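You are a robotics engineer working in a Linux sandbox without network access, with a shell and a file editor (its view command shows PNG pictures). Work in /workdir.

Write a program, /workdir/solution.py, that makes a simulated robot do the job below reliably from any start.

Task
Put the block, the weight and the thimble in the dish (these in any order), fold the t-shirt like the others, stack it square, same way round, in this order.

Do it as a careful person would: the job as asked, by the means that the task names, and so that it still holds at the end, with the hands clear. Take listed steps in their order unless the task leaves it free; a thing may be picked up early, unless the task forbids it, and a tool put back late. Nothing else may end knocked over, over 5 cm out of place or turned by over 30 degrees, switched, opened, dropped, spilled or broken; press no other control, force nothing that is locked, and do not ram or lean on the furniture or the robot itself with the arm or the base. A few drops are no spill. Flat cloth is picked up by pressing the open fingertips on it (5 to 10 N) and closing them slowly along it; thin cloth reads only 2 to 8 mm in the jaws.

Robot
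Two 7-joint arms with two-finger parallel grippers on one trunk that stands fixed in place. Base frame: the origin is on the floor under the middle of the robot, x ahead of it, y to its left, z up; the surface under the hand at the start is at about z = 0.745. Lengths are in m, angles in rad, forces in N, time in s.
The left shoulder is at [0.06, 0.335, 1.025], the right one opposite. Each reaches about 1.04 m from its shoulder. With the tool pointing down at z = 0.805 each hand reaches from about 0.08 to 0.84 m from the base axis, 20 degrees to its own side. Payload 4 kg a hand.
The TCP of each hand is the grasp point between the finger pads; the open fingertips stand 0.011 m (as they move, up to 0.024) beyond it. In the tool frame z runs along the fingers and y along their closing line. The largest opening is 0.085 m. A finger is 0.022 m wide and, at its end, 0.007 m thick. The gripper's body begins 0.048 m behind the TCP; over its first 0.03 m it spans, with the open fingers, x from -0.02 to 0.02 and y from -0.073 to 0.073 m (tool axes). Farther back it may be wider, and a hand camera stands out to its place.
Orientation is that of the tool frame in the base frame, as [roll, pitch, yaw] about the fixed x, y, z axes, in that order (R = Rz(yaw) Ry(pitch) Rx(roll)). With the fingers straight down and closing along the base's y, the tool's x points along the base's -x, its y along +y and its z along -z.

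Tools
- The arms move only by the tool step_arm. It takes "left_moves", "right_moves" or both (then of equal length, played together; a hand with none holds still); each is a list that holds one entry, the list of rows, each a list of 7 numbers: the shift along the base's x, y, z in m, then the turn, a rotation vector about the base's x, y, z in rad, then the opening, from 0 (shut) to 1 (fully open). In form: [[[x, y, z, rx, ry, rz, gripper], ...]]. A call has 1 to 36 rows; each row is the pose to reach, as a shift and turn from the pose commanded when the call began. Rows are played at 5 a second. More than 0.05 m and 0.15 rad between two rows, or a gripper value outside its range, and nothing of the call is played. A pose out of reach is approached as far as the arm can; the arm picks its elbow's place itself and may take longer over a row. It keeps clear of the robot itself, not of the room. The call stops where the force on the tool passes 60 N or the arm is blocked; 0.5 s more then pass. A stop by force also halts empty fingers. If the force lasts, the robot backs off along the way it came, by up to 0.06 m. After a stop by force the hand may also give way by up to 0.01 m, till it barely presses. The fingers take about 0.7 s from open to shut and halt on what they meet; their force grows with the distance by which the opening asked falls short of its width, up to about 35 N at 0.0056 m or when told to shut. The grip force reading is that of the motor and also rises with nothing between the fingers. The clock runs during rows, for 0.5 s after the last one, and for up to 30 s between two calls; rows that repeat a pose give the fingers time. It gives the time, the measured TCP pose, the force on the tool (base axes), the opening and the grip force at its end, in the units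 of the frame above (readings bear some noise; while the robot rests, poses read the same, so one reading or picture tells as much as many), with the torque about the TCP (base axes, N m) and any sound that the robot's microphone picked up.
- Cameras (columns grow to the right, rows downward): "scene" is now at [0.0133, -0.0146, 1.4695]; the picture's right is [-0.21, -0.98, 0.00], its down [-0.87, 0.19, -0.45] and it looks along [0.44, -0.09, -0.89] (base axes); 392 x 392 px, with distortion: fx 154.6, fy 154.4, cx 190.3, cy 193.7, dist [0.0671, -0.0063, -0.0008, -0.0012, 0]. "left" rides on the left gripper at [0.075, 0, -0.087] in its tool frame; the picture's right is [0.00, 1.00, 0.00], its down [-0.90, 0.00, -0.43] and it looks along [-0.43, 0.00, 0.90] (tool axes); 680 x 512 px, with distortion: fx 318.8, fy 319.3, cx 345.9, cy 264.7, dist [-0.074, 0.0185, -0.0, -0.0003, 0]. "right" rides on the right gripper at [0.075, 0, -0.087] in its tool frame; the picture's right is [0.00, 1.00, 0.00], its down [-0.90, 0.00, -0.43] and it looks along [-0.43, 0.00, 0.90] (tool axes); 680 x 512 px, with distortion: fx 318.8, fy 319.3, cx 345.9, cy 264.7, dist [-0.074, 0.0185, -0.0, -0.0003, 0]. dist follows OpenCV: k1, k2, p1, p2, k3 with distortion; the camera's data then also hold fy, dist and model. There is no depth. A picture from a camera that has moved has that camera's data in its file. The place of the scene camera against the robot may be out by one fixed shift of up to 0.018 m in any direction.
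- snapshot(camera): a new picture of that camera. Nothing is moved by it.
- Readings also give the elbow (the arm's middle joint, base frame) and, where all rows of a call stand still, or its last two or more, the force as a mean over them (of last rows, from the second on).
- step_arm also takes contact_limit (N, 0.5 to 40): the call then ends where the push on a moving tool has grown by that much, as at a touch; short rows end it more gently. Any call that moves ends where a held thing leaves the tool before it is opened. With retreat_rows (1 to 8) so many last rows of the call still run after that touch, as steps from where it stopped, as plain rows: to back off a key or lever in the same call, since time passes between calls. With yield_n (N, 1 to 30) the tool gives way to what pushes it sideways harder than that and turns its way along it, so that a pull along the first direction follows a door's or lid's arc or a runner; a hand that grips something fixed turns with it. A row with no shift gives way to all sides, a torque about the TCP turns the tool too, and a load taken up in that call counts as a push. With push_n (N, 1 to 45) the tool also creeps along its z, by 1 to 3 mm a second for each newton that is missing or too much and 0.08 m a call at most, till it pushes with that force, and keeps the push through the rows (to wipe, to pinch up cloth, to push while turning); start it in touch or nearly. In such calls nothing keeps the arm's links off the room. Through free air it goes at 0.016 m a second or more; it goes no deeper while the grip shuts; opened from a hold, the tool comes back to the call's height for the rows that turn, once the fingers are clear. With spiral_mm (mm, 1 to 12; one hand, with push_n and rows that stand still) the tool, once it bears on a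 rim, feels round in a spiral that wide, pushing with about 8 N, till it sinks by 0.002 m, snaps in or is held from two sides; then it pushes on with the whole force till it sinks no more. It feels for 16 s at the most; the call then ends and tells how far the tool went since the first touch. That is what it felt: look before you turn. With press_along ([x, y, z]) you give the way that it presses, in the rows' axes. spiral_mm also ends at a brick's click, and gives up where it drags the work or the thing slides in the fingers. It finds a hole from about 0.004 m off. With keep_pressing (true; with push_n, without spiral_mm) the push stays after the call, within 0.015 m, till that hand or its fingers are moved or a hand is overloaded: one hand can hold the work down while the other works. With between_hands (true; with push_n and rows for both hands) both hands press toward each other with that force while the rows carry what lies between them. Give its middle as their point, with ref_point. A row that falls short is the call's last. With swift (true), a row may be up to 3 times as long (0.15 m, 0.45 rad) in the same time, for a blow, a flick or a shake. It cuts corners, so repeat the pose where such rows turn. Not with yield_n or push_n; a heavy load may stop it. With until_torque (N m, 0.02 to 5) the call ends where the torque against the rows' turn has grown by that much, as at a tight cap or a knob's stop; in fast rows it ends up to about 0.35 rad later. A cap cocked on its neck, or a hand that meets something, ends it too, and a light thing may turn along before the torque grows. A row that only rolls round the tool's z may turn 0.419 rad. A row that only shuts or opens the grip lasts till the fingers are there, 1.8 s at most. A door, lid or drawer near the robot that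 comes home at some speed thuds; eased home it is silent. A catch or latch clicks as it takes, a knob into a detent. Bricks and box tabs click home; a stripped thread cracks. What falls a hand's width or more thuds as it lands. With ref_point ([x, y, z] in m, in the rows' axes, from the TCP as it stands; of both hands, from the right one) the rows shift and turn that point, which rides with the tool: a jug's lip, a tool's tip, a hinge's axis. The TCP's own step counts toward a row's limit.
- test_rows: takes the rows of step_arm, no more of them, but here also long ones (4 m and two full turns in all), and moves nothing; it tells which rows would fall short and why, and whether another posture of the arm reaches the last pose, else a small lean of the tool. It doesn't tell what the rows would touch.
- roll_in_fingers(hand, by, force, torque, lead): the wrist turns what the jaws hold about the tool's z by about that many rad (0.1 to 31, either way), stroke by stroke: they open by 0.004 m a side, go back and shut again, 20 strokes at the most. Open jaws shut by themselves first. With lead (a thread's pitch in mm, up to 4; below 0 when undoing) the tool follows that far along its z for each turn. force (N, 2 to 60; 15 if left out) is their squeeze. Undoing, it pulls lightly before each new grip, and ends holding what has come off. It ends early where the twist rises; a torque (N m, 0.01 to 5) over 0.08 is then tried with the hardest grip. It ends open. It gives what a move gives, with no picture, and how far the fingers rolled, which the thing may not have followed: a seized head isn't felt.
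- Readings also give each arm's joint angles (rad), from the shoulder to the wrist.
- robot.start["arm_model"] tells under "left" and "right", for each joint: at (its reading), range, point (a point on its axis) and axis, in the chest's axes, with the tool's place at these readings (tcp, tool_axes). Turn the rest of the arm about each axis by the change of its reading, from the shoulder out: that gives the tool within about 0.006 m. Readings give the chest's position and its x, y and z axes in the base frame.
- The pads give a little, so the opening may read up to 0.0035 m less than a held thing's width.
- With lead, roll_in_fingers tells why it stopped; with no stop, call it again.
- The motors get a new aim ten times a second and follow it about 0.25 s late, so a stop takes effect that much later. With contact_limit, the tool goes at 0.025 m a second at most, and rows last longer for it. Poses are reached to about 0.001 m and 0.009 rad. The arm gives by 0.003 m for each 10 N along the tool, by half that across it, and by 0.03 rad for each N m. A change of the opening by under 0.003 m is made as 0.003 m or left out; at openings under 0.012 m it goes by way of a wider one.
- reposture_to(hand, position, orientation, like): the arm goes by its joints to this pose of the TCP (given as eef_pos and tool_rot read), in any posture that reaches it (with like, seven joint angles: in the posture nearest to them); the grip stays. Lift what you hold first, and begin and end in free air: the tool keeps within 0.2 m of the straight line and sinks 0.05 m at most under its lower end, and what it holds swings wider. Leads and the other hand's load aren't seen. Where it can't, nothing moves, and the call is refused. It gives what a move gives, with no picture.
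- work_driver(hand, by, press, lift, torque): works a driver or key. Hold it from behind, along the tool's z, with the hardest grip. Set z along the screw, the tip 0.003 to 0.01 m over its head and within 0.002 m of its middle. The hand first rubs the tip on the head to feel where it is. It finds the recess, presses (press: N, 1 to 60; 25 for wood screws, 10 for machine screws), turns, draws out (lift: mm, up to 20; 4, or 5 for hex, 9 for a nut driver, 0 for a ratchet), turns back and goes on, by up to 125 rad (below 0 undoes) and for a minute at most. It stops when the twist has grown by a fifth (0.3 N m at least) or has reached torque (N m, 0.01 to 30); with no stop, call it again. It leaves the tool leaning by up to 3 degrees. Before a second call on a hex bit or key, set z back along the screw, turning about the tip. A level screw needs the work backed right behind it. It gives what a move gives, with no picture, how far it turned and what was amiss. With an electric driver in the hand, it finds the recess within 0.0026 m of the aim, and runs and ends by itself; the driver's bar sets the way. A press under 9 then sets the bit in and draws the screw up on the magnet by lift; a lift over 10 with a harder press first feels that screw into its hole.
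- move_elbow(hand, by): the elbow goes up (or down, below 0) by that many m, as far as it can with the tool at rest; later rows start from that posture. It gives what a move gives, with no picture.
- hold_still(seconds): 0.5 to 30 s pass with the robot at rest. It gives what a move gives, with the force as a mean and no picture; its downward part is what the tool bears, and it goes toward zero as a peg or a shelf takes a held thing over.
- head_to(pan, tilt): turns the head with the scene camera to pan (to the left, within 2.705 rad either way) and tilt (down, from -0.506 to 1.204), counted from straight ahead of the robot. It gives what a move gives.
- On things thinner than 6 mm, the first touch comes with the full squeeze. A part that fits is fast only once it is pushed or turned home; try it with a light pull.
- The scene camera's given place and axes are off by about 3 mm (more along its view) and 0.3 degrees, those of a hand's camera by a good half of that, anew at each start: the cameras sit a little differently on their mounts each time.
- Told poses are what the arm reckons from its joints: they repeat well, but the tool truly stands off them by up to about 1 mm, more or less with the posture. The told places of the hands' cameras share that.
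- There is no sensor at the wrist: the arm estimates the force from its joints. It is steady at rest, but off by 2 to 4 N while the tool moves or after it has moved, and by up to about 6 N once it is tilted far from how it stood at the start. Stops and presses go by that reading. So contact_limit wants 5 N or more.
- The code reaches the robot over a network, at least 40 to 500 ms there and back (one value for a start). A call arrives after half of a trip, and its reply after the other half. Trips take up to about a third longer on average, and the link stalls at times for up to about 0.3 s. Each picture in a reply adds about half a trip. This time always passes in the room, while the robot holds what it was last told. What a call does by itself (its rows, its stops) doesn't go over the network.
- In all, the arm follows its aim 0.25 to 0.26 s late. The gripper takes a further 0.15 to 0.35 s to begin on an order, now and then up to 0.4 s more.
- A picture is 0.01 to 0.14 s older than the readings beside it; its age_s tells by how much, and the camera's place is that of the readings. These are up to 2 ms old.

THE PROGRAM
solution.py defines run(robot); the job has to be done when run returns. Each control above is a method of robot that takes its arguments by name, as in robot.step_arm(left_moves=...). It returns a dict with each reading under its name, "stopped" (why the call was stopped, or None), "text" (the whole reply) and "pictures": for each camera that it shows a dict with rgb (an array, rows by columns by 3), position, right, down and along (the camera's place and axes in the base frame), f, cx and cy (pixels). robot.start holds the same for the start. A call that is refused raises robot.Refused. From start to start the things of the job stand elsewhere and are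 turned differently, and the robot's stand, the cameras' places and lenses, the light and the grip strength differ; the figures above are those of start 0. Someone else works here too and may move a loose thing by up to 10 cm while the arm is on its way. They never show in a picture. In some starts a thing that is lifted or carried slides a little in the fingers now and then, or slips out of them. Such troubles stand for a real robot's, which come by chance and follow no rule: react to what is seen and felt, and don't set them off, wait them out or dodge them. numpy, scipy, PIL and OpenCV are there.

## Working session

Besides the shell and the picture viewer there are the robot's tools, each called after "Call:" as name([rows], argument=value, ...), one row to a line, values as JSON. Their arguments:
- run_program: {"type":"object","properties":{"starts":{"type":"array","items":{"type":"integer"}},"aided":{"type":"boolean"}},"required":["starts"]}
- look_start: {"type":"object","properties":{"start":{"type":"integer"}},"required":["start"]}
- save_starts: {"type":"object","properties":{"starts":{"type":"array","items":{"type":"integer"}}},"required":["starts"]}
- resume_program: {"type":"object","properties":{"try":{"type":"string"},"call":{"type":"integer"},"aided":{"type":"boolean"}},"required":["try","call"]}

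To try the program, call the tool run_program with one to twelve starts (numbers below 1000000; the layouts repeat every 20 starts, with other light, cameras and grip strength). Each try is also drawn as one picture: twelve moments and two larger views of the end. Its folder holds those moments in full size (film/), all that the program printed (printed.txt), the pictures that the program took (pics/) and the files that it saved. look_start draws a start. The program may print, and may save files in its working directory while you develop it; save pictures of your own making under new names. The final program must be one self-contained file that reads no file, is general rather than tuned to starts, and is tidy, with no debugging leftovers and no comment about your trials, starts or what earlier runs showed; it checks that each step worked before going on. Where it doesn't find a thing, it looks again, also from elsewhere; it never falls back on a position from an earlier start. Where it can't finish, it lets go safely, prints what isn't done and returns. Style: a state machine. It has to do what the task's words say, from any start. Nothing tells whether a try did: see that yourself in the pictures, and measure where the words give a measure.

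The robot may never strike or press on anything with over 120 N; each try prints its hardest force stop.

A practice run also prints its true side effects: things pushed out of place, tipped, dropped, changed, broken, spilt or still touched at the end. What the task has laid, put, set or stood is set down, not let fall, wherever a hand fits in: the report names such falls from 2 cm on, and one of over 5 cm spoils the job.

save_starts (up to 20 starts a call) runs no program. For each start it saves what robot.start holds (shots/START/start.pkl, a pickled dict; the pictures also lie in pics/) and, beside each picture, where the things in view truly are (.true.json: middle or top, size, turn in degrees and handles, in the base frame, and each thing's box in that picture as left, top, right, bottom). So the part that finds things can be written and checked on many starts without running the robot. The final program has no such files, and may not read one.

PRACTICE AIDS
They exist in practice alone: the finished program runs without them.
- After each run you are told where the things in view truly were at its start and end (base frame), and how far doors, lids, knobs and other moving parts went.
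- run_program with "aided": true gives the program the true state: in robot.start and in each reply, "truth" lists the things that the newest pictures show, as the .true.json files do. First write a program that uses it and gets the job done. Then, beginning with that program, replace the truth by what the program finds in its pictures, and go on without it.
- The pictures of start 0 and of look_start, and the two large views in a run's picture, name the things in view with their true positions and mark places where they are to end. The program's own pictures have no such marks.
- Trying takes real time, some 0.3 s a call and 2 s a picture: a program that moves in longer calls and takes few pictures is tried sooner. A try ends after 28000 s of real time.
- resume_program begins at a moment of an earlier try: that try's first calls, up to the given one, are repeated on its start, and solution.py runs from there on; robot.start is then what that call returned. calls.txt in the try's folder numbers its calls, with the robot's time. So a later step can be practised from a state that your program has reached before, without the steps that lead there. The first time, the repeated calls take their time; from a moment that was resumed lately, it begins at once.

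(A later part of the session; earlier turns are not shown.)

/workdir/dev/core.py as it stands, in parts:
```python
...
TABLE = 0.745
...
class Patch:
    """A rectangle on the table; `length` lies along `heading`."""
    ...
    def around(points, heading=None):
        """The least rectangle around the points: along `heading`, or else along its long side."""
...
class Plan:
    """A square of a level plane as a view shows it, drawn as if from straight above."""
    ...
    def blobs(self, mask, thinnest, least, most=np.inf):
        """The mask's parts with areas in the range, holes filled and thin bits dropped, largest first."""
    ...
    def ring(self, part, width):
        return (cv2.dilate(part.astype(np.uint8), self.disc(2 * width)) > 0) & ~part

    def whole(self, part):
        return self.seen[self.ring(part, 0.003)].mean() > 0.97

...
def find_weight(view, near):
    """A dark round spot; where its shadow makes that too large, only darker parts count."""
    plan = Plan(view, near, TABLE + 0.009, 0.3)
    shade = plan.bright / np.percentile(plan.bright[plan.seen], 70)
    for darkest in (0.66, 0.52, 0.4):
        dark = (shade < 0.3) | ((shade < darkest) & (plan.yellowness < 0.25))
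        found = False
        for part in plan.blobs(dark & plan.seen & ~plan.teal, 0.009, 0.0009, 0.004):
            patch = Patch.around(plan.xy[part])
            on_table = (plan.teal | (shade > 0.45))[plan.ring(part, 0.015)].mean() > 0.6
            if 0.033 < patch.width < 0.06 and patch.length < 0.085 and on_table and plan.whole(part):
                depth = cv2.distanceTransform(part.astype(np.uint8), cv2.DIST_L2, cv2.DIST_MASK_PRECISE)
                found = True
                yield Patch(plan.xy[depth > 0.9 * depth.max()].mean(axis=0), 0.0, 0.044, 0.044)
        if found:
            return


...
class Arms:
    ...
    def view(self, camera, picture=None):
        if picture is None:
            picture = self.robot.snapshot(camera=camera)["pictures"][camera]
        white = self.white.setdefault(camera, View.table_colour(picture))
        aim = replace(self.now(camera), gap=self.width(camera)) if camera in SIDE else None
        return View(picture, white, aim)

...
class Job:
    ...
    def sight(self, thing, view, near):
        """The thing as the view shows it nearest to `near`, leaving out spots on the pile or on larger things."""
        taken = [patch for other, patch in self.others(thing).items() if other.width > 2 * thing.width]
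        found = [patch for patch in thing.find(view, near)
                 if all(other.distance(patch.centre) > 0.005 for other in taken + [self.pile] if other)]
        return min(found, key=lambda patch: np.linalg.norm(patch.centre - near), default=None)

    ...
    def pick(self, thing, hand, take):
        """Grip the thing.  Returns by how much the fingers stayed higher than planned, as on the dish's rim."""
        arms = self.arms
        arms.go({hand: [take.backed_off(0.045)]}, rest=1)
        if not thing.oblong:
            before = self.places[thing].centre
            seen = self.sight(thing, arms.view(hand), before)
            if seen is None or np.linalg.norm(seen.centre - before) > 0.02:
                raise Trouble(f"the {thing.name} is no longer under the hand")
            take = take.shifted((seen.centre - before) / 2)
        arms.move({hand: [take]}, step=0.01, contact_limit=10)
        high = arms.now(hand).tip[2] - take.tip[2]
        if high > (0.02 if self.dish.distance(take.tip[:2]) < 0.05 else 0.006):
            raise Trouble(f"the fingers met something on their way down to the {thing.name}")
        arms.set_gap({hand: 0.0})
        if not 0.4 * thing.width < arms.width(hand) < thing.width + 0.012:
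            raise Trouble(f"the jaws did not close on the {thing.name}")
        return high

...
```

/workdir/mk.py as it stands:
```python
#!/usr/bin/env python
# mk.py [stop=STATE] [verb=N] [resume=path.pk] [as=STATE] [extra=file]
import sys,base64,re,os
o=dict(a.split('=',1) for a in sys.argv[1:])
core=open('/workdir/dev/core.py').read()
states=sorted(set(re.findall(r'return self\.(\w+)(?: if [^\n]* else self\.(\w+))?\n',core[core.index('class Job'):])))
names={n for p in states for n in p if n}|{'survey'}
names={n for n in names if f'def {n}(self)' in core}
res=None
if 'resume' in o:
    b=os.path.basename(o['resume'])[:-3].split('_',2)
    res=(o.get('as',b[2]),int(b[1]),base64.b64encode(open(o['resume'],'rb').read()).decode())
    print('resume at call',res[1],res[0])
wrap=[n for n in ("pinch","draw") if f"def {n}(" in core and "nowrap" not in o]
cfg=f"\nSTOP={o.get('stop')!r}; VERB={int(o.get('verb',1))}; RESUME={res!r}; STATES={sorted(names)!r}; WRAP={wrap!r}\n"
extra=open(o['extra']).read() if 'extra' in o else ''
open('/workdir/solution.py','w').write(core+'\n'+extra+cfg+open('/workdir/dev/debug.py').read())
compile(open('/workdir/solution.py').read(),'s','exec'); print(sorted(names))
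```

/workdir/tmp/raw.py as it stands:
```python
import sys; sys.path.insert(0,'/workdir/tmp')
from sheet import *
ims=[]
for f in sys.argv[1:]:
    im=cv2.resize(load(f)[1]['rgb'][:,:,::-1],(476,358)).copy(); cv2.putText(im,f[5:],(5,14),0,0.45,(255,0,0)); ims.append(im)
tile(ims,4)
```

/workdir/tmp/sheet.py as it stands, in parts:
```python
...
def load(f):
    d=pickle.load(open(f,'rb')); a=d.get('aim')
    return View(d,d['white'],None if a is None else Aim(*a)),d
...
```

Call:
run_program(starts=[1,2,4,5,6,7,9,12,16,19], aided=true)

```text
start 1: the program ran to its end; ended at 105 s after 62 calls; force stops 0; side effects: none; picture: runs/032_start1/film.png
truly, at the start (base frame, m): block middle [0.327, -0.217, 0.766], turned -87.0 degrees; dish top [0.347, 0.073, 0.749], turned -90.0 degrees; weight middle [0.457, -0.307, 0.765], turned 90.0 degrees; thimble middle [0.437, -0.127, 0.761], turned 90.0 degrees; yellow t-shirt middle [0.468, -0.217, 0.747], its own corners (two of the hem, then the upper outer ends) [[0.237, -0.384, 0.747], [0.237, -0.051, 0.747], [0.583, 0.035, 0.748], [0.583, -0.469, 0.748]], the middle of its top edge [0.671, -0.217, 0.747], 100% lying open; folded yellow t-shirt middle [0.392, -0.597, 0.776], turned -80.0 degrees; folded yellow t-shirt middle [0.403, -0.585, 0.755], turned -83.0 degrees; dish middle [0.347, 0.073, 0.755], turned -90.0 degrees
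truly, at the end (base frame, m): block middle [0.342, 0.094, 0.766], turned 180.0 degrees; dish top [0.347, 0.075, 0.749], turned -90.0 degrees; weight middle [0.306, 0.049, 0.767], turned 90.0 degrees; thimble middle [0.4, 0.04, 0.761], turned 90.0 degrees; yellow t-shirt middle [0.468, -0.217, 0.747], its own corners (two of the hem, then the upper outer ends) [[0.237, -0.384, 0.747], [0.238, -0.051, 0.747], [0.583, 0.036, 0.747], [0.583, -0.47, 0.747]], the middle of its top edge [0.671, -0.217, 0.747], 100% lying open; dish middle [0.347, 0.075, 0.755], turned -90.0 degrees; folded yellow t-shirt middle [0.392, -0.597, 0.776], turned -80.0 degrees; folded yellow t-shirt middle [0.403, -0.585, 0.755], turned -83.0 degrees
[drop block 0.09] clear_thing: the block slipped out of the fingers
end c62 real=196

start 2: the program ran to its end; ended at 94 s after 70 calls; force stops 0; side effects: none; picture: runs/032_start2/film.png
truly, at the start (base frame, m): block middle [0.327, -0.067, 0.766], turned -87.0 degrees; dish top [0.347, 0.223, 0.749], turned -90.0 degrees; weight middle [0.457, -0.157, 0.765], turned 90.0 degrees; thimble middle [0.438, 0.024, 0.761], turned 101.0 degrees; yellow t-shirt middle [0.468, -0.067, 0.747], its own corners (two of the hem, then the upper outer ends) [[0.237, -0.233, 0.747], [0.236, 0.1, 0.747], [0.583, 0.186, 0.748], [0.583, -0.319, 0.748]], the middle of its top edge [0.671, -0.067, 0.747], 100% lying open; dish middle [0.347, 0.223, 0.755], turned -90.0 degrees; folded yellow t-shirt middle [0.361, -0.462, 0.776], turned -93.0 degrees; folded yellow t-shirt middle [0.371, -0.461, 0.755], turned -95.0 degrees
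truly, at the end (base frame, m): block middle [0.338, 0.249, 0.766], turned -178.0 degrees; dish top [0.347, 0.225, 0.749], turned -90.0 degrees; weight middle [0.307, 0.183, 0.775], turned 72.0 degrees; thimble middle [0.438, 0.024, 0.761], turned 101.0 degrees; yellow t-shirt middle [0.468, -0.067, 0.747], its own corners (two of the hem, then the upper outer ends) [[0.237, -0.233, 0.747], [0.237, 0.099, 0.748], [0.583, 0.186, 0.747], [0.583, -0.319, 0.747]], the middle of its top edge [0.671, -0.067, 0.747], 100% lying open; dish middle [0.347, 0.225, 0.755], turned -90.0 degrees; folded yellow t-shirt middle [0.361, -0.462, 0.776], turned -93.0 degrees; folded yellow t-shirt middle [0.371, -0.461, 0.755], turned -95.0 degrees
[drop block 0.09] clear_thing: the block slipped out of the fingers
[drop weight 0.03] clear_thing: the weight slipped out of the fingers
clear_thing: the weight is no longer under the hand
clear_thing: the weight is no longer under the hand
clear_thing: the weight is no longer under the hand
clear_thing: the weight is no longer under the hand
clear_thing: the weight is no longer under the hand
Stopped because the weight is no longer under the hand. Not done: the weight is not in the dish; the thimble is not in the dish; the t-shirt is not folded; the t-shirt is not stacked square on the pile.
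end c70 real=168

start 4: the program ran to its end; ended at 137 s after 75 calls; force stops 0; side effects: none; picture: runs/032_start4/film.png
truly, at the start (base frame, m): block middle [0.477, -0.067, 0.766], turned -87.0 degrees; dish top [0.497, 0.223, 0.749], turned -90.0 degrees; weight middle [0.602, -0.155, 0.765], turned 89.0 degrees; thimble middle [0.586, 0.024, 0.761], turned 91.0 degrees; yellow t-shirt middle [0.618, -0.067, 0.747], its own corners (two of the hem, then the upper outer ends) [[0.387, -0.234, 0.747], [0.387, 0.099, 0.747], [0.733, 0.185, 0.748], [0.733, -0.319, 0.748]], the middle of its top edge [0.821, -0.067, 0.747], 100% lying open; folded yellow t-shirt middle [0.504, -0.412, 0.776], turned -81.0 degrees; folded yellow t-shirt middle [0.516, -0.401, 0.755], turned -84.0 degrees; dish middle [0.497, 0.223, 0.755], turned -90.0 degrees
truly, at the end (base frame, m): block middle [0.503, 0.244, 0.766], turned 0.0 degrees; dish top [0.497, 0.223, 0.749], turned -90.0 degrees; weight middle [0.465, 0.188, 0.767], turned 83.0 degrees; thimble middle [0.543, 0.195, 0.761], turned 91.0 degrees; yellow t-shirt middle [0.618, -0.067, 0.747], its own corners (two of the hem, then the upper outer ends) [[0.387, -0.234, 0.747], [0.387, 0.099, 0.747], [0.733, 0.185, 0.748], [0.733, -0.319, 0.748]], the middle of its top edge [0.821, -0.067, 0.747], 100% lying open; dish middle [0.497, 0.223, 0.755], turned -90.0 degrees; folded yellow t-shirt middle [0.504, -0.412, 0.776], turned -81.0 degrees; folded yellow t-shirt middle [0.516, -0.401, 0.755], turned -84.0 degrees
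[drop block 0.055] clear_thing: the block slipped out of the fingers
[drop weight 0.02] clear_thing: the weight slipped out of the fingers
[drop thimble 0.035] clear_thing: the thimble slipped out of the fingers
end c75 real=193

start 5: the program ran to its end; ended at 127 s after 77 calls; force stops 0; side effects: none; picture: runs/032_start5/film.png
truly, at the start (base frame, m): block middle [0.427, -0.067, 0.766], turned -87.0 degrees; dish top [0.447, 0.223, 0.749], turned -90.0 degrees; weight middle [0.557, -0.157, 0.765], turned 90.0 degrees; thimble middle [0.537, 0.023, 0.761], turned 90.0 degrees; yellow t-shirt middle [0.568, -0.067, 0.747], its own corners (two of the hem, then the upper outer ends) [[0.337, -0.233, 0.747], [0.336, 0.1, 0.747], [0.683, 0.186, 0.748], [0.683, -0.319, 0.748]], the middle of its top edge [0.771, -0.067, 0.747], 100% lying open; dish middle [0.447, 0.223, 0.755], turned -90.0 degrees; folded yellow t-shirt middle [0.489, -0.449, 0.776], turned -65.0 degrees; folded yellow t-shirt middle [0.496, -0.443, 0.755], turned -68.0 degrees
truly, at the end (base frame, m): block middle [0.453, 0.25, 0.766], turned -3.0 degrees; dish top [0.447, 0.223, 0.749], turned -90.0 degrees; weight middle [0.425, 0.206, 0.766], turned -89.0 degrees; thimble middle [0.494, 0.188, 0.761], turned 96.0 degrees; yellow t-shirt middle [0.568, -0.067, 0.747], its own corners (two of the hem, then the upper outer ends) [[0.337, -0.233, 0.747], [0.336, 0.1, 0.747], [0.683, 0.186, 0.748], [0.683, -0.319, 0.748]], the middle of its top edge [0.771, -0.067, 0.747], 100% lying open; dish middle [0.447, 0.223, 0.755], turned -90.0 degrees; folded yellow t-shirt middle [0.489, -0.449, 0.776], turned -65.0 degrees; folded yellow t-shirt middle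 [0.496, -0.443, 0.755], turned -68.0 degrees
[drop block 0.045] clear_thing: the block slipped out of the fingers
[drop weight 0.035] clear_thing: the weight slipped out of the fingers
[drop thimble 0.035] clear_thing: the thimble slipped out of the fingers
end c77 real=190

start 6: the program ran to its end; ended at 103 s after 64 calls; force stops 0; side effects: none; picture: runs/032_start6/film.png
truly, at the start (base frame, m): block middle [0.332, -0.068, 0.766], turned -91.0 degrees; dish top [0.347, 0.223, 0.749], turned -90.0 degrees; weight middle [0.457, -0.157, 0.765], turned 90.0 degrees; thimble middle [0.437, 0.023, 0.761], turned 90.0 degrees; yellow t-shirt middle [0.468, -0.067, 0.747], its own corners (two of the hem, then the upper outer ends) [[0.237, -0.233, 0.747], [0.236, 0.1, 0.747], [0.583, 0.186, 0.748], [0.583, -0.319, 0.748]], the middle of its top edge [0.671, -0.067, 0.747], 100% lying open; dish middle [0.347, 0.223, 0.755], turned -90.0 degrees; folded yellow t-shirt middle [0.34, -0.43, 0.776], turned -91.0 degrees; folded yellow t-shirt middle [0.35, -0.428, 0.755], turned -94.0 degrees
truly, at the end (base frame, m): block middle [0.343, 0.248, 0.766], turned 175.0 degrees; dish top [0.347, 0.223, 0.749], turned -90.0 degrees; weight middle [0.322, 0.208, 0.766], turned -115.0 degrees; thimble middle [0.395, 0.196, 0.761], turned 87.0 degrees; yellow t-shirt middle [0.468, -0.067, 0.747], its own corners (two of the hem, then the upper outer ends) [[0.237, -0.233, 0.747], [0.236, 0.1, 0.747], [0.583, 0.186, 0.748], [0.583, -0.319, 0.748]], the middle of its top edge [0.671, -0.067, 0.747], 100% lying open; dish middle [0.347, 0.223, 0.755], turned -90.0 degrees; folded yellow t-shirt middle [0.34, -0.43, 0.776], turned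 -91.0 degrees; folded yellow t-shirt middle [0.35, -0.428, 0.755], turned -94.0 degrees
[drop weight 0.03] clear_thing: the weight slipped out of the fingers
[drop thimble 0.05] clear_thing: the thimble slipped out of the fingers
end c64 real=151

start 7: the program ran to its end; ended at 118 s after 78 calls; force stops 0; side effects: none; picture: runs/032_start7/film.png
truly, at the start (base frame, m): block middle [0.377, -0.167, 0.766], turned -87.0 degrees; dish top [0.397, 0.123, 0.749], turned -90.0 degrees; weight middle [0.51, -0.258, 0.765], turned 89.0 degrees; thimble middle [0.487, -0.077, 0.761], turned 90.0 degrees; yellow t-shirt middle [0.518, -0.167, 0.747], its own corners (two of the hem, then the upper outer ends) [[0.287, -0.333, 0.747], [0.287, 0.0, 0.747], [0.633, 0.086, 0.748], [0.633, -0.419, 0.748]], the middle of its top edge [0.721, -0.167, 0.747], 100% lying open; dish middle [0.397, 0.123, 0.755], turned -90.0 degrees; folded yellow t-shirt middle [0.502, -0.568, 0.776], turned -102.0 degrees; folded yellow t-shirt middle [0.511, -0.569, 0.755], turned -105.0 degrees
truly, at the end (base frame, m): block middle [0.387, 0.145, 0.766], turned 180.0 degrees; dish top [0.397, 0.122, 0.749], turned -90.0 degrees; weight middle [0.361, 0.085, 0.774], turned 88.0 degrees; thimble middle [0.487, -0.077, 0.761], turned 90.0 degrees; yellow t-shirt middle [0.518, -0.167, 0.747], its own corners (two of the hem, then the upper outer ends) [[0.287, -0.333, 0.747], [0.287, 0.0, 0.747], [0.633, 0.086, 0.748], [0.633, -0.419, 0.748]], the middle of its top edge [0.721, -0.167, 0.747], 100% lying open; dish middle [0.397, 0.122, 0.755], turned -90.0 degrees; folded yellow t-shirt middle [0.502, -0.568, 0.776], turned -102.0 degrees; folded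 yellow t-shirt middle [0.511, -0.569, 0.755], turned -105.0 degrees
[drop block 0.07] clear_thing: the block slipped out of the fingers
[drop weight 0.02] clear_thing: the weight slipped out of the fingers
clear_thing: the weight is no longer under the hand
clear_thing: the weight is no longer under the hand
clear_thing: the weight slipped out of the fingers
clear_thing: the weight is no longer under the hand
clear_thing: the weight is no longer under the hand
Stopped because the weight is no longer under the hand. Not done: the weight is not in the dish; the thimble is not in the dish; the t-shirt is not folded; the t-shirt is not stacked square on the pile.
end c78 real=176

start 9: the program ran to its end; ended at 143 s after 85 calls; force stops 0; side effects: none; picture: runs/032_start9/film.png
truly, at the start (base frame, m): block middle [0.377, -0.067, 0.766], turned -87.0 degrees; dish top [0.397, 0.223, 0.749], turned -90.0 degrees; weight middle [0.507, -0.157, 0.765], turned 90.0 degrees; thimble middle [0.487, 0.023, 0.761], turned 90.0 degrees; yellow t-shirt middle [0.518, -0.067, 0.747], its own corners (two of the hem, then the upper outer ends) [[0.287, -0.233, 0.747], [0.286, 0.1, 0.747], [0.633, 0.186, 0.748], [0.633, -0.319, 0.748]], the middle of its top edge [0.721, -0.067, 0.747], 100% lying open; dish middle [0.397, 0.223, 0.755], turned -90.0 degrees; folded yellow t-shirt middle [0.47, -0.442, 0.776], turned -92.0 degrees; folded yellow t-shirt middle [0.48, -0.441, 0.755], turned -94.0 degrees
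truly, at the end (base frame, m): block middle [0.405, 0.246, 0.766], turned -180.0 degrees; dish top [0.397, 0.223, 0.749], turned -90.0 degrees; weight middle [0.363, 0.188, 0.767], turned 93.0 degrees; thimble middle [0.445, 0.178, 0.758], turned -11.0 degrees; yellow t-shirt middle [0.518, -0.067, 0.747], its own corners (two of the hem, then the upper outer ends) [[0.287, -0.233, 0.747], [0.286, 0.1, 0.747], [0.633, 0.186, 0.748], [0.633, -0.319, 0.748]], the middle of its top edge [0.721, -0.067, 0.747], 100% lying open; dish middle [0.397, 0.223, 0.755], turned -90.0 degrees; folded yellow t-shirt middle [0.47, -0.442, 0.776], turned -92.0 degrees; folded yellow t-shirt middle [0.48, -0.441, 0.755], turned -94.0 degrees
[drop block 0.055] clear_thing: the block slipped out of the fingers
[drop weight 0.02] clear_thing: the weight slipped out of the fingers
[drop thimble 0.035] clear_thing: the thimble slipped out of the fingers
end c85 real=205

start 12: the program ran to its end; ended at 132 s after 96 calls; force stops 0; side effects: none; picture: runs/032_start12/film.png
truly, at the start (base frame, m): block middle [0.477, -0.067, 0.766], turned -87.0 degrees; dish top [0.497, 0.223, 0.749], turned -90.0 degrees; weight middle [0.607, -0.157, 0.765], turned 90.0 degrees; thimble middle [0.587, 0.023, 0.761], turned 90.0 degrees; yellow t-shirt middle [0.618, -0.067, 0.747], its own corners (two of the hem, then the upper outer ends) [[0.387, -0.233, 0.747], [0.386, 0.1, 0.747], [0.733, 0.186, 0.748], [0.733, -0.319, 0.748]], the middle of its top edge [0.821, -0.067, 0.747], 100% lying open; dish middle [0.497, 0.223, 0.755], turned -90.0 degrees; folded yellow t-shirt middle [0.537, -0.447, 0.776], turned -80.0 degrees; folded yellow t-shirt middle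 [0.548, -0.435, 0.755], turned -83.0 degrees
truly, at the end (base frame, m): block middle [0.507, 0.243, 0.766], turned -180.0 degrees; dish top [0.497, 0.223, 0.749], turned -90.0 degrees; weight middle [0.47, 0.187, 0.774], turned 90.0 degrees; yellow t-shirt middle [0.618, -0.067, 0.747], its own corners (two of the hem, then the upper outer ends) [[0.387, -0.233, 0.747], [0.386, 0.1, 0.747], [0.733, 0.186, 0.748], [0.733, -0.319, 0.748]], the middle of its top edge [0.821, -0.067, 0.747], 100% lying open; dish middle [0.497, 0.223, 0.755], turned -90.0 degrees; folded yellow t-shirt middle [0.537, -0.447, 0.776], turned -80.0 degrees; folded yellow t-shirt middle [0.548, -0.435, 0.755], turned -83.0 degrees
[drop block 0.055] clear_thing: the block slipped out of the fingers
[drop weight 0.025] clear_thing: the weight slipped out of the fingers
clear_thing: the weight is no longer under the hand
clear_thing: the weight is no longer under the hand
clear_thing: the weight is no longer under the hand
clear_thing: the weight is no longer under the hand
clear_thing: the weight is no longer under the hand
Stopped because the weight is no longer under the hand. Not done: the weight is not in the dish; the thimble is not in the dish; the t-shirt is not folded; the t-shirt is not stacked square on the pile.
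end c96 real=196

start 16: the program ran to its end; ended at 134 s after 87 calls; force stops 0; side effects: none; picture: runs/032_start16/film.png
truly, at the start (base frame, m): block middle [0.477, -0.117, 0.766], turned -87.0 degrees; dish top [0.497, 0.173, 0.749], turned -90.0 degrees; weight middle [0.607, -0.207, 0.765], turned 90.0 degrees; thimble middle [0.587, -0.027, 0.761], turned 90.0 degrees; yellow t-shirt middle [0.618, -0.117, 0.747], its own corners (two of the hem, then the upper outer ends) [[0.387, -0.284, 0.747], [0.387, 0.049, 0.747], [0.733, 0.135, 0.748], [0.733, -0.369, 0.748]], the middle of its top edge [0.821, -0.117, 0.747], 100% lying open; dish middle [0.497, 0.173, 0.755], turned -90.0 degrees; folded yellow t-shirt middle [0.586, -0.51, 0.776], turned -92.0 degrees; folded yellow t-shirt middle [0.596, -0.509, 0.755], turned -95.0 degrees
truly, at the end (base frame, m): block middle [0.487, 0.195, 0.766], turned 179.0 degrees; dish top [0.497, 0.173, 0.749], turned -90.0 degrees; weight middle [0.46, 0.142, 0.767], turned 98.0 degrees; thimble middle [0.546, 0.143, 0.761], turned 88.0 degrees; yellow t-shirt middle [0.618, -0.117, 0.747], its own corners (two of the hem, then the upper outer ends) [[0.387, -0.284, 0.747], [0.387, 0.049, 0.747], [0.733, 0.135, 0.748], [0.733, -0.369, 0.748]], the middle of its top edge [0.821, -0.117, 0.747], 100% lying open; dish middle [0.497, 0.173, 0.755], turned -90.0 degrees; folded yellow t-shirt middle [0.586, -0.51, 0.776], turned -92.0 degrees; folded yellow t-shirt middle [0.596, -0.509, 0.755], turned -95.0 degrees
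[drop block 0.065] clear_thing: the block slipped out of the fingers
[drop weight 0.03] clear_thing: the weight slipped out of the fingers
[drop thimble 0.05] clear_thing: the thimble slipped out of the fingers
end c87 real=202

start 19: the program ran to its end; ended at 121 s after 72 calls; force stops 0; side effects: none; picture: runs/032_start19/film.png
truly, at the start (base frame, m): block middle [0.371, -0.015, 0.766], turned -90.0 degrees; dish top [0.397, 0.273, 0.749], turned -90.0 degrees; weight middle [0.507, -0.107, 0.765], turned 90.0 degrees; thimble middle [0.487, 0.073, 0.761], turned 90.0 degrees; yellow t-shirt middle [0.518, -0.017, 0.747], its own corners (two of the hem, then the upper outer ends) [[0.287, -0.183, 0.747], [0.286, 0.15, 0.747], [0.633, 0.236, 0.748], [0.633, -0.269, 0.748]], the middle of its top edge [0.721, -0.017, 0.747], 100% lying open; dish middle [0.397, 0.273, 0.755], turned -90.0 degrees; folded yellow t-shirt middle [0.533, -0.417, 0.776], turned -72.0 degrees; folded yellow t-shirt middle [0.542, -0.407, 0.755], turned -75.0 degrees
truly, at the end (base frame, m): block middle [0.403, 0.297, 0.766], turned 0.0 degrees; dish top [0.397, 0.273, 0.749], turned -90.0 degrees; weight middle [0.361, 0.234, 0.767], turned 93.0 degrees; thimble middle [0.447, 0.24, 0.761], turned 90.0 degrees; yellow t-shirt middle [0.518, -0.017, 0.747], its own corners (two of the hem, then the upper outer ends) [[0.287, -0.183, 0.747], [0.286, 0.15, 0.747], [0.633, 0.236, 0.748], [0.633, -0.269, 0.748]], the middle of its top edge [0.721, -0.017, 0.747], 100% lying open; dish middle [0.397, 0.273, 0.755], turned -90.0 degrees; folded yellow t-shirt middle [0.533, -0.417, 0.776], turned -72.0 degrees; folded yellow t-shirt middle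 [0.542, -0.407, 0.755], turned -75.0 degrees
[drop weight 0.03] clear_thing: the weight slipped out of the fingers
[drop thimble 0.055] clear_thing: the thimble slipped out of the fingers
end c72 real=174
```

```bash
cd /workdir; python tmp/raw.py $(ls runs/032_start2/v*.pkl | tail -4) $(ls runs/032_start7/v*.pkl | tail -4) $(ls runs/032_start12/v*.pkl | tail -4); sed -n 1,30p tmp/sheet.py
```

```text
import sys,pickle,glob,os; sys.path.insert(0,'/workdir/dev')
from core import *
# sheet.py pattern[,pattern] runs... : top views, x up, y left
def load(f):
    d=pickle.load(open(f,'rb')); a=d.get('aim')
    return View(d,d['white'],None if a is None else Aim(*a)),d
def top(f,c=None,z=CLOTH,reach=0.3,px=400):
    v,d=load(f)
    if c is None:
        p=np.array(d['position']); al=np.array(d['along'])*0.97-np.array(d['down'])*0.22; c=(p+al*(z-p[2])/al[2])[:2]
    st=np.linspace(reach,-reach,px); xy=c+np.stack(np.meshgrid(st,st,indexing='ij'),-1)
    pix=v.project(np.dstack([xy,np.full(xy.shape[:2],z)])).astype(np.float32)
    im=cv2.remap(np.clip(v.rgb*215,0,255).astype(np.uint8),pix,None,cv2.INTER_CUBIC)[:,:,::-1].copy()
    for k in range(-20,30):
        r=int((c[0]+reach-k*0.05)/(2*reach)*px); q=int((c[1]+reach-k*0.05)/(2*reach)*px)
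        if 0<=r<px: cv2.line(im,(0,r),(6,r),(0,0,255)); k%2 or cv2.putText(im,f'{k*0.05:.1f}',(8,r+4),0,0.35,(0,0,255))
        if 0<=q<px: cv2.line(im,(q,px-1),(q,px-7),(0,0,255)); k%2 or cv2.putText(im,f'{k*0.05:.1f}',(q-10,px-10),0,0.35,(0,0,255))
    cv2.putText(im,f.split('/')[-2][:]+' '+os.path.basename(f)[:-4],(30,14),0,0.42,(255,0,0))
    return im
def tile(ims,cols,out='tmp/a.png'):
    while len(ims)%cols: ims.append(np.zeros_like(ims[0]))
    cv2.imwrite(out,np.vstack([np.hstack(ims[i:i+cols]) for i in range(0,len(ims),cols)]))
def first(run,state,k=0,cam='right'):
    fs=sorted(glob.glob(f'{run}/v*_{state}_{cam}.pkl'),key=lambda f:int(os.path.basename(f)[1:].split('_')[0]))
    return fs[k] if len(fs)>(k if k>=0 else -k-1) else None
if __name__=='__main__':
    ims=[]; what=sys.argv[1].split(',')
    spec={'L':('fold_right',0,CLOTH,0.3),'S':('fold_half',0,CLOTH,0.26),'P':('turn_packet',0,0.757,0.18),'T':('stack',1,0.757,0.18),'pile':('stack',0,0.783,0.18),'E':('check_stack',0,0.80,0.18)}
    for run in sys.argv[2:]:
        for w in what:
```

View /workdir/tmp/a.png

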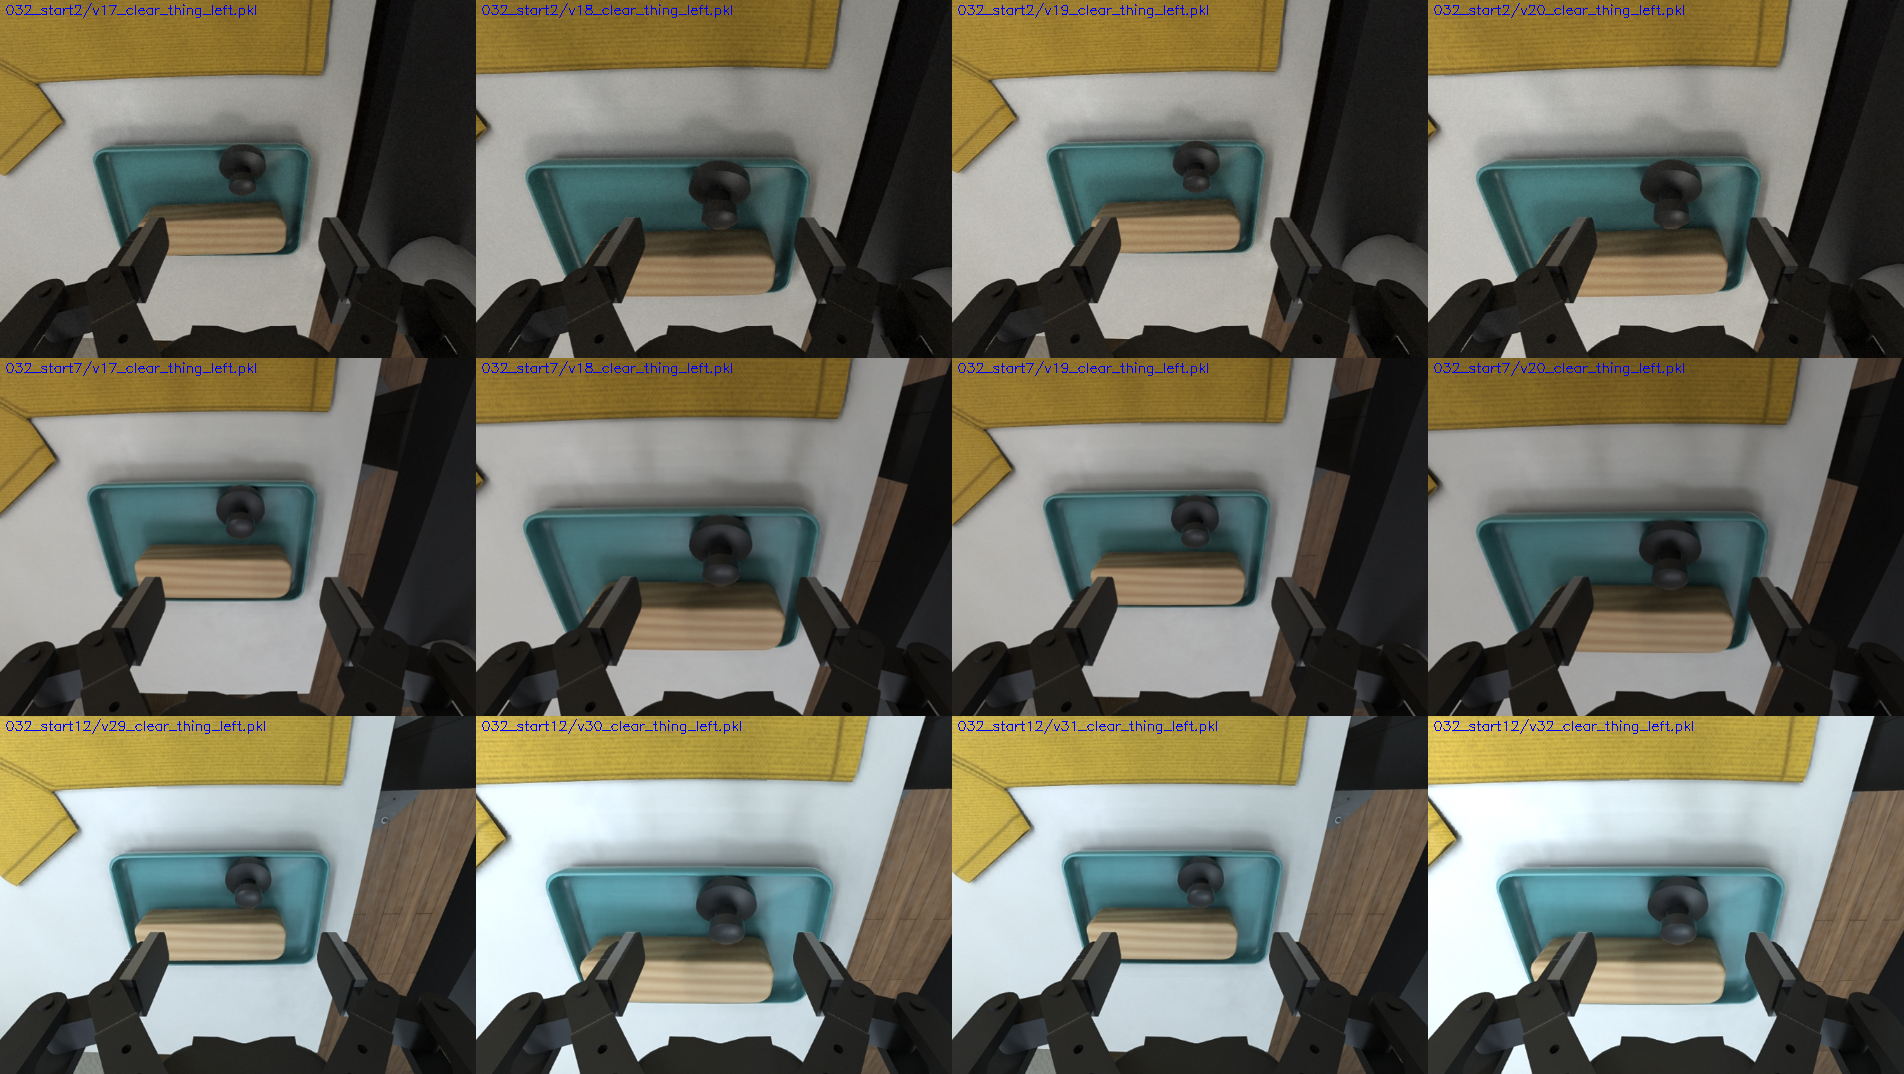

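```bash
cd /workdir; cat tmp/t2.py; cat > tmp/w1.py <<'E'
import sys; sys.path.insert(0,'/workdir/tmp')
from sheet import *
for f in sys.argv[1:]:
    v,d=load(f); t=[o for o in d['truth'] if o['name']=='weight'][0]; near=np.array(t['centre'][:2])
    plan = Plan(v, near, TABLE + 0.009, 0.3)
    shade = plan.bright / np.percentile(plan.bright[plan.seen], 70)
    print(f,[p.centre-near for p in find_weight(v,near)])
    for darkest in (0.66, 0.52, 0.4,0.3,0.24):
        dark = (shade < min(darkest,0.3)) | ((shade < darkest) & (plan.yellowness < 0.25))
        for part in plan.blobs(dark & plan.seen & ~plan.teal, 0.009, 0.0005, 0.01):
            patch = Patch.around(plan.xy[part])
            if np.linalg.norm(patch.centre-near)<0.06: print('  ',darkest,round(part.sum()*plan.cell**2,4),round(patch.width,3),round(patch.length,3),(plan.teal | (shade > 0.45))[plan.ring(part, 0.015)].mean().round(2),plan.whole(part))
E
python tmp/w1.py runs/032_start2/v20* runs/032_start7/v20* runs/032_start12/v32*
```

```text
import sys; sys.path.insert(0,'/workdir/tmp')
from sheet import *
from multiprocessing import Pool
np.set_printoptions(precision=3,suppress=True,linewidth=200)
def one(f):
    v,d=load(f); T={o['name']:o for o in d['truth'] or []}; out=[]
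    for th in THINGS:
        if th.name not in T: continue
        t=np.array(T[th.name]['centre']); px=v.project(t)
        held=d['aim'] and np.linalg.norm(d['aim'][0]-t)<0.035
        vis=40<px[0]<640 and 40<px[1]<330 and v.free[int(px[1])-25:int(px[1])+25,int(px[0])-25:int(px[0])+25].all() and np.linalg.norm(t[:2]-d['aim'][0][:2])<0.12
        if held: continue
        r=[(np.linalg.norm(p.centre-t[:2]),p.centre) for p in th.find(v,t[:2]+[0.01,0.01])]
        out.append((f,th.name,vis,r,t,{k:o['centre'][:2] for k,o in T.items() if 'centre' in o}))
    return out
if __name__=='__main__':
  fs=sorted(sum((glob.glob(p) for p in sys.argv[1:]),[]))
  with Pool(2) as P: R=sum(P.map(one,fs),[])
  ims=[]
  for name in ('block','weight','thimble'):
    E=[min(e for e,_ in r) for f,n,vis,r,t,_ in R if n==name and r and min(e for e,_ in r)<0.025 and vis]
    miss=[(f,t) for f,n,vis,r,t,_ in R if n==name and vis and not any(e<0.025 for e,_ in r)]
    fp=[(f,c) for f,n,vis,r,t,T in R if n==name for e,c in r if e>=0.025 and np.linalg.norm(c-T.get('folded yellow t-shirt',[9,9]))>0.13]
    print(name,len(E),'err',np.percentile(E,[50,90,100])*1000,'miss',len(miss),'fp',len(fp))
    for tag,L in (('miss',miss),('fp',fp)):
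      for f,t in L[:8]:
        im=top(f,t[:2],0.76,0.1,240); cv2.putText(im,f'{name} {tag}',(60,40),0,0.6,(0,0,255),2); ims.append(im)
  if ims: tile(ims,8)
runs/032_start2/v20_clear_thing_left.pkl []
   0.66 0.0052 0.098 0.111 0.91 False
   0.52 0.0045 0.094 0.099 0.95 True
   0.4 0.0027 0.065 0.084 0.78 True
   0.3 0.0011 0.042 0.042 0.65 True
   0.24 0.0007 0.022 0.037 0.5 True
runs/032_start7/v20_clear_thing_left.pkl []
   0.66 0.005 0.086 0.116 0.87 False
   0.52 0.0046 0.084 0.113 0.9 True
   0.4 0.0028 0.066 0.084 0.73 True
   0.3 0.0009 0.028 0.044 0.59 True
   0.24 0.0007 0.027 0.032 0.46 True
runs/032_start12/v32_clear_thing_left.pkl []
   0.66 0.0044 0.078 0.105 0.93 False
   0.52 0.0041 0.076 0.101 0.96 True
   0.4 0.0029 0.068 0.073 0.85 True
   0.3 0.0009 0.027 0.041 0.62 True
   0.24 0.0006 0.022 0.035 0.44 True
```

```bash
cd /workdir; python - <<'E'
p='dev/core.py'; s=open(p).read()
def rep(a,b):
    global s
    assert s.count(a)==1,(s.count(a),a); s=s.replace(a,b)
rep('''    """A dark round spot; where its shadow makes that too large, only darker parts count."""''','''    """A dark round spot; where shadows make that too large, only darker or greyer parts count."""''')
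rep('''    for darkest in (0.66, 0.52, 0.4):
        dark = (shade < 0.3) | ((shade < darkest) & (plan.yellowness < 0.25))
''','''    darks = [(shade < 0.3) | ((shade < darkest) & (plan.yellowness < 0.25)) for darkest in (0.66, 0.52, 0.4)]
    for dark in darks + [darks[1] & (plan.warmth < 0.2)]:
''')
rep('''            seen = self.sight(thing, arms.view(hand), before)
            if seen is None or np.linalg.norm(seen.centre - before) > 0.02:
''','''            seen = self.sight(thing, arms.view(hand), before) or self.places[thing]
            if np.linalg.norm(seen.centre - before) > 0.02:
''')
open(p,'w').write(s)
E
python tmp/w1.py runs/032_start2/v20* runs/032_start7/v20* runs/032_start12/v32* | grep runs; time python tmp/t2.py 'runs/03[0-2]_*/v*clear_thing*.pkl' 'runs/03[12]_*/v*check_dish*.pkl'
```

```text
runs/032_start2/v20_clear_thing_left.pkl [array([ 0.00105, -0.00195])]
runs/032_start7/v20_clear_thing_left.pkl [array([ 0.00042857, -0.00032143])]
runs/032_start12/v32_clear_thing_left.pkl [array([ 0.00042857, -0.00246429])]
block 134 err [ 4.48   7.856 12.476] miss 64 fp 0
weight 176 err [ 3.44   7.147 24.794] miss 12 fp 13
thimble 175 err [ 3.549 10.297 12.602] miss 2 fp 11
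real	0m32.385s
user	0m46.485s
sys	0m6.945s
```

View /workdir/tmp/a.png

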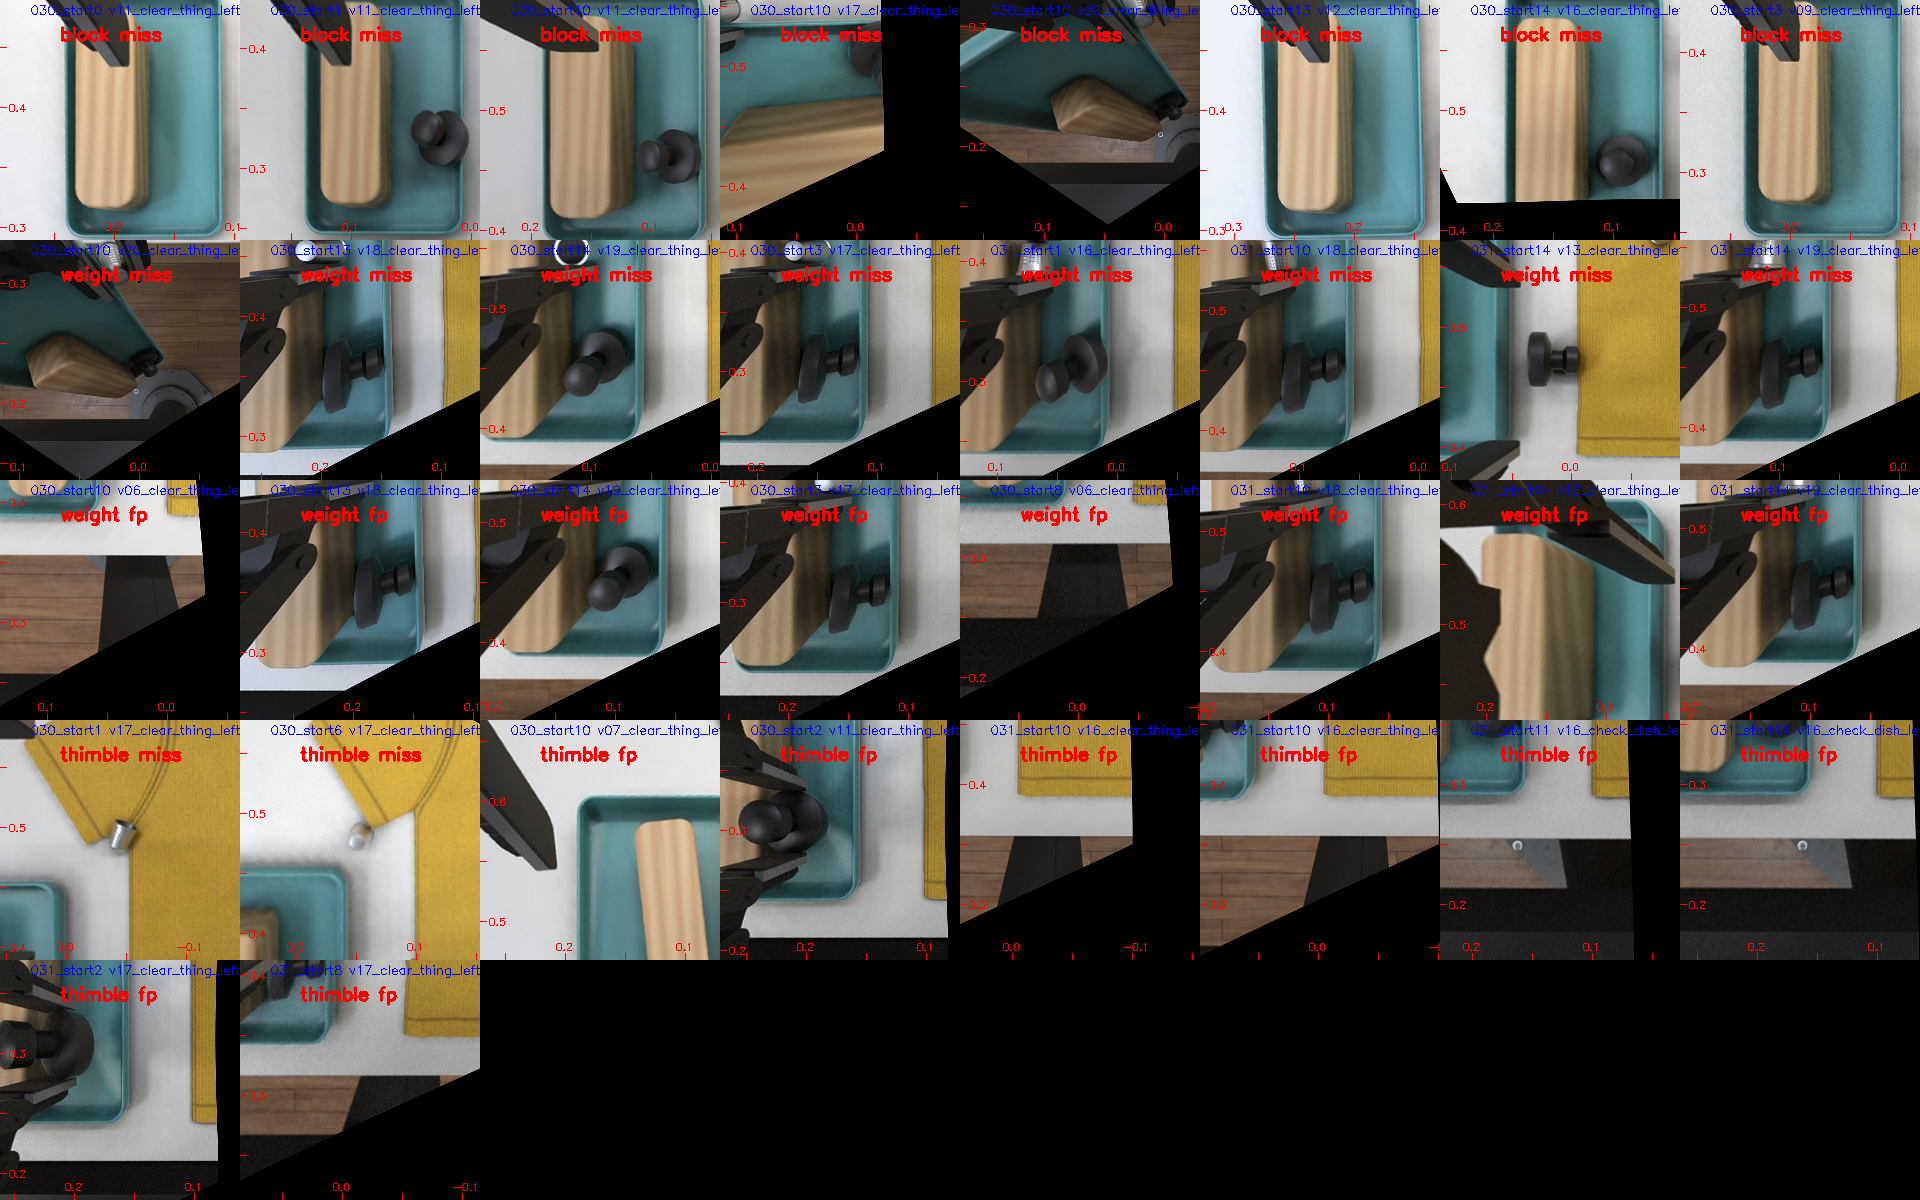

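```bash
cd /workdir; ./mk.py
```

```text
['check_dish', 'check_stack', 'clear_thing', 'ease_pile', 'fold_half', 'fold_left', 'fold_right', 'leave_packet', 'seek_dish', 'shift_shirt', 'stack', 'survey', 'turn_packet']
```

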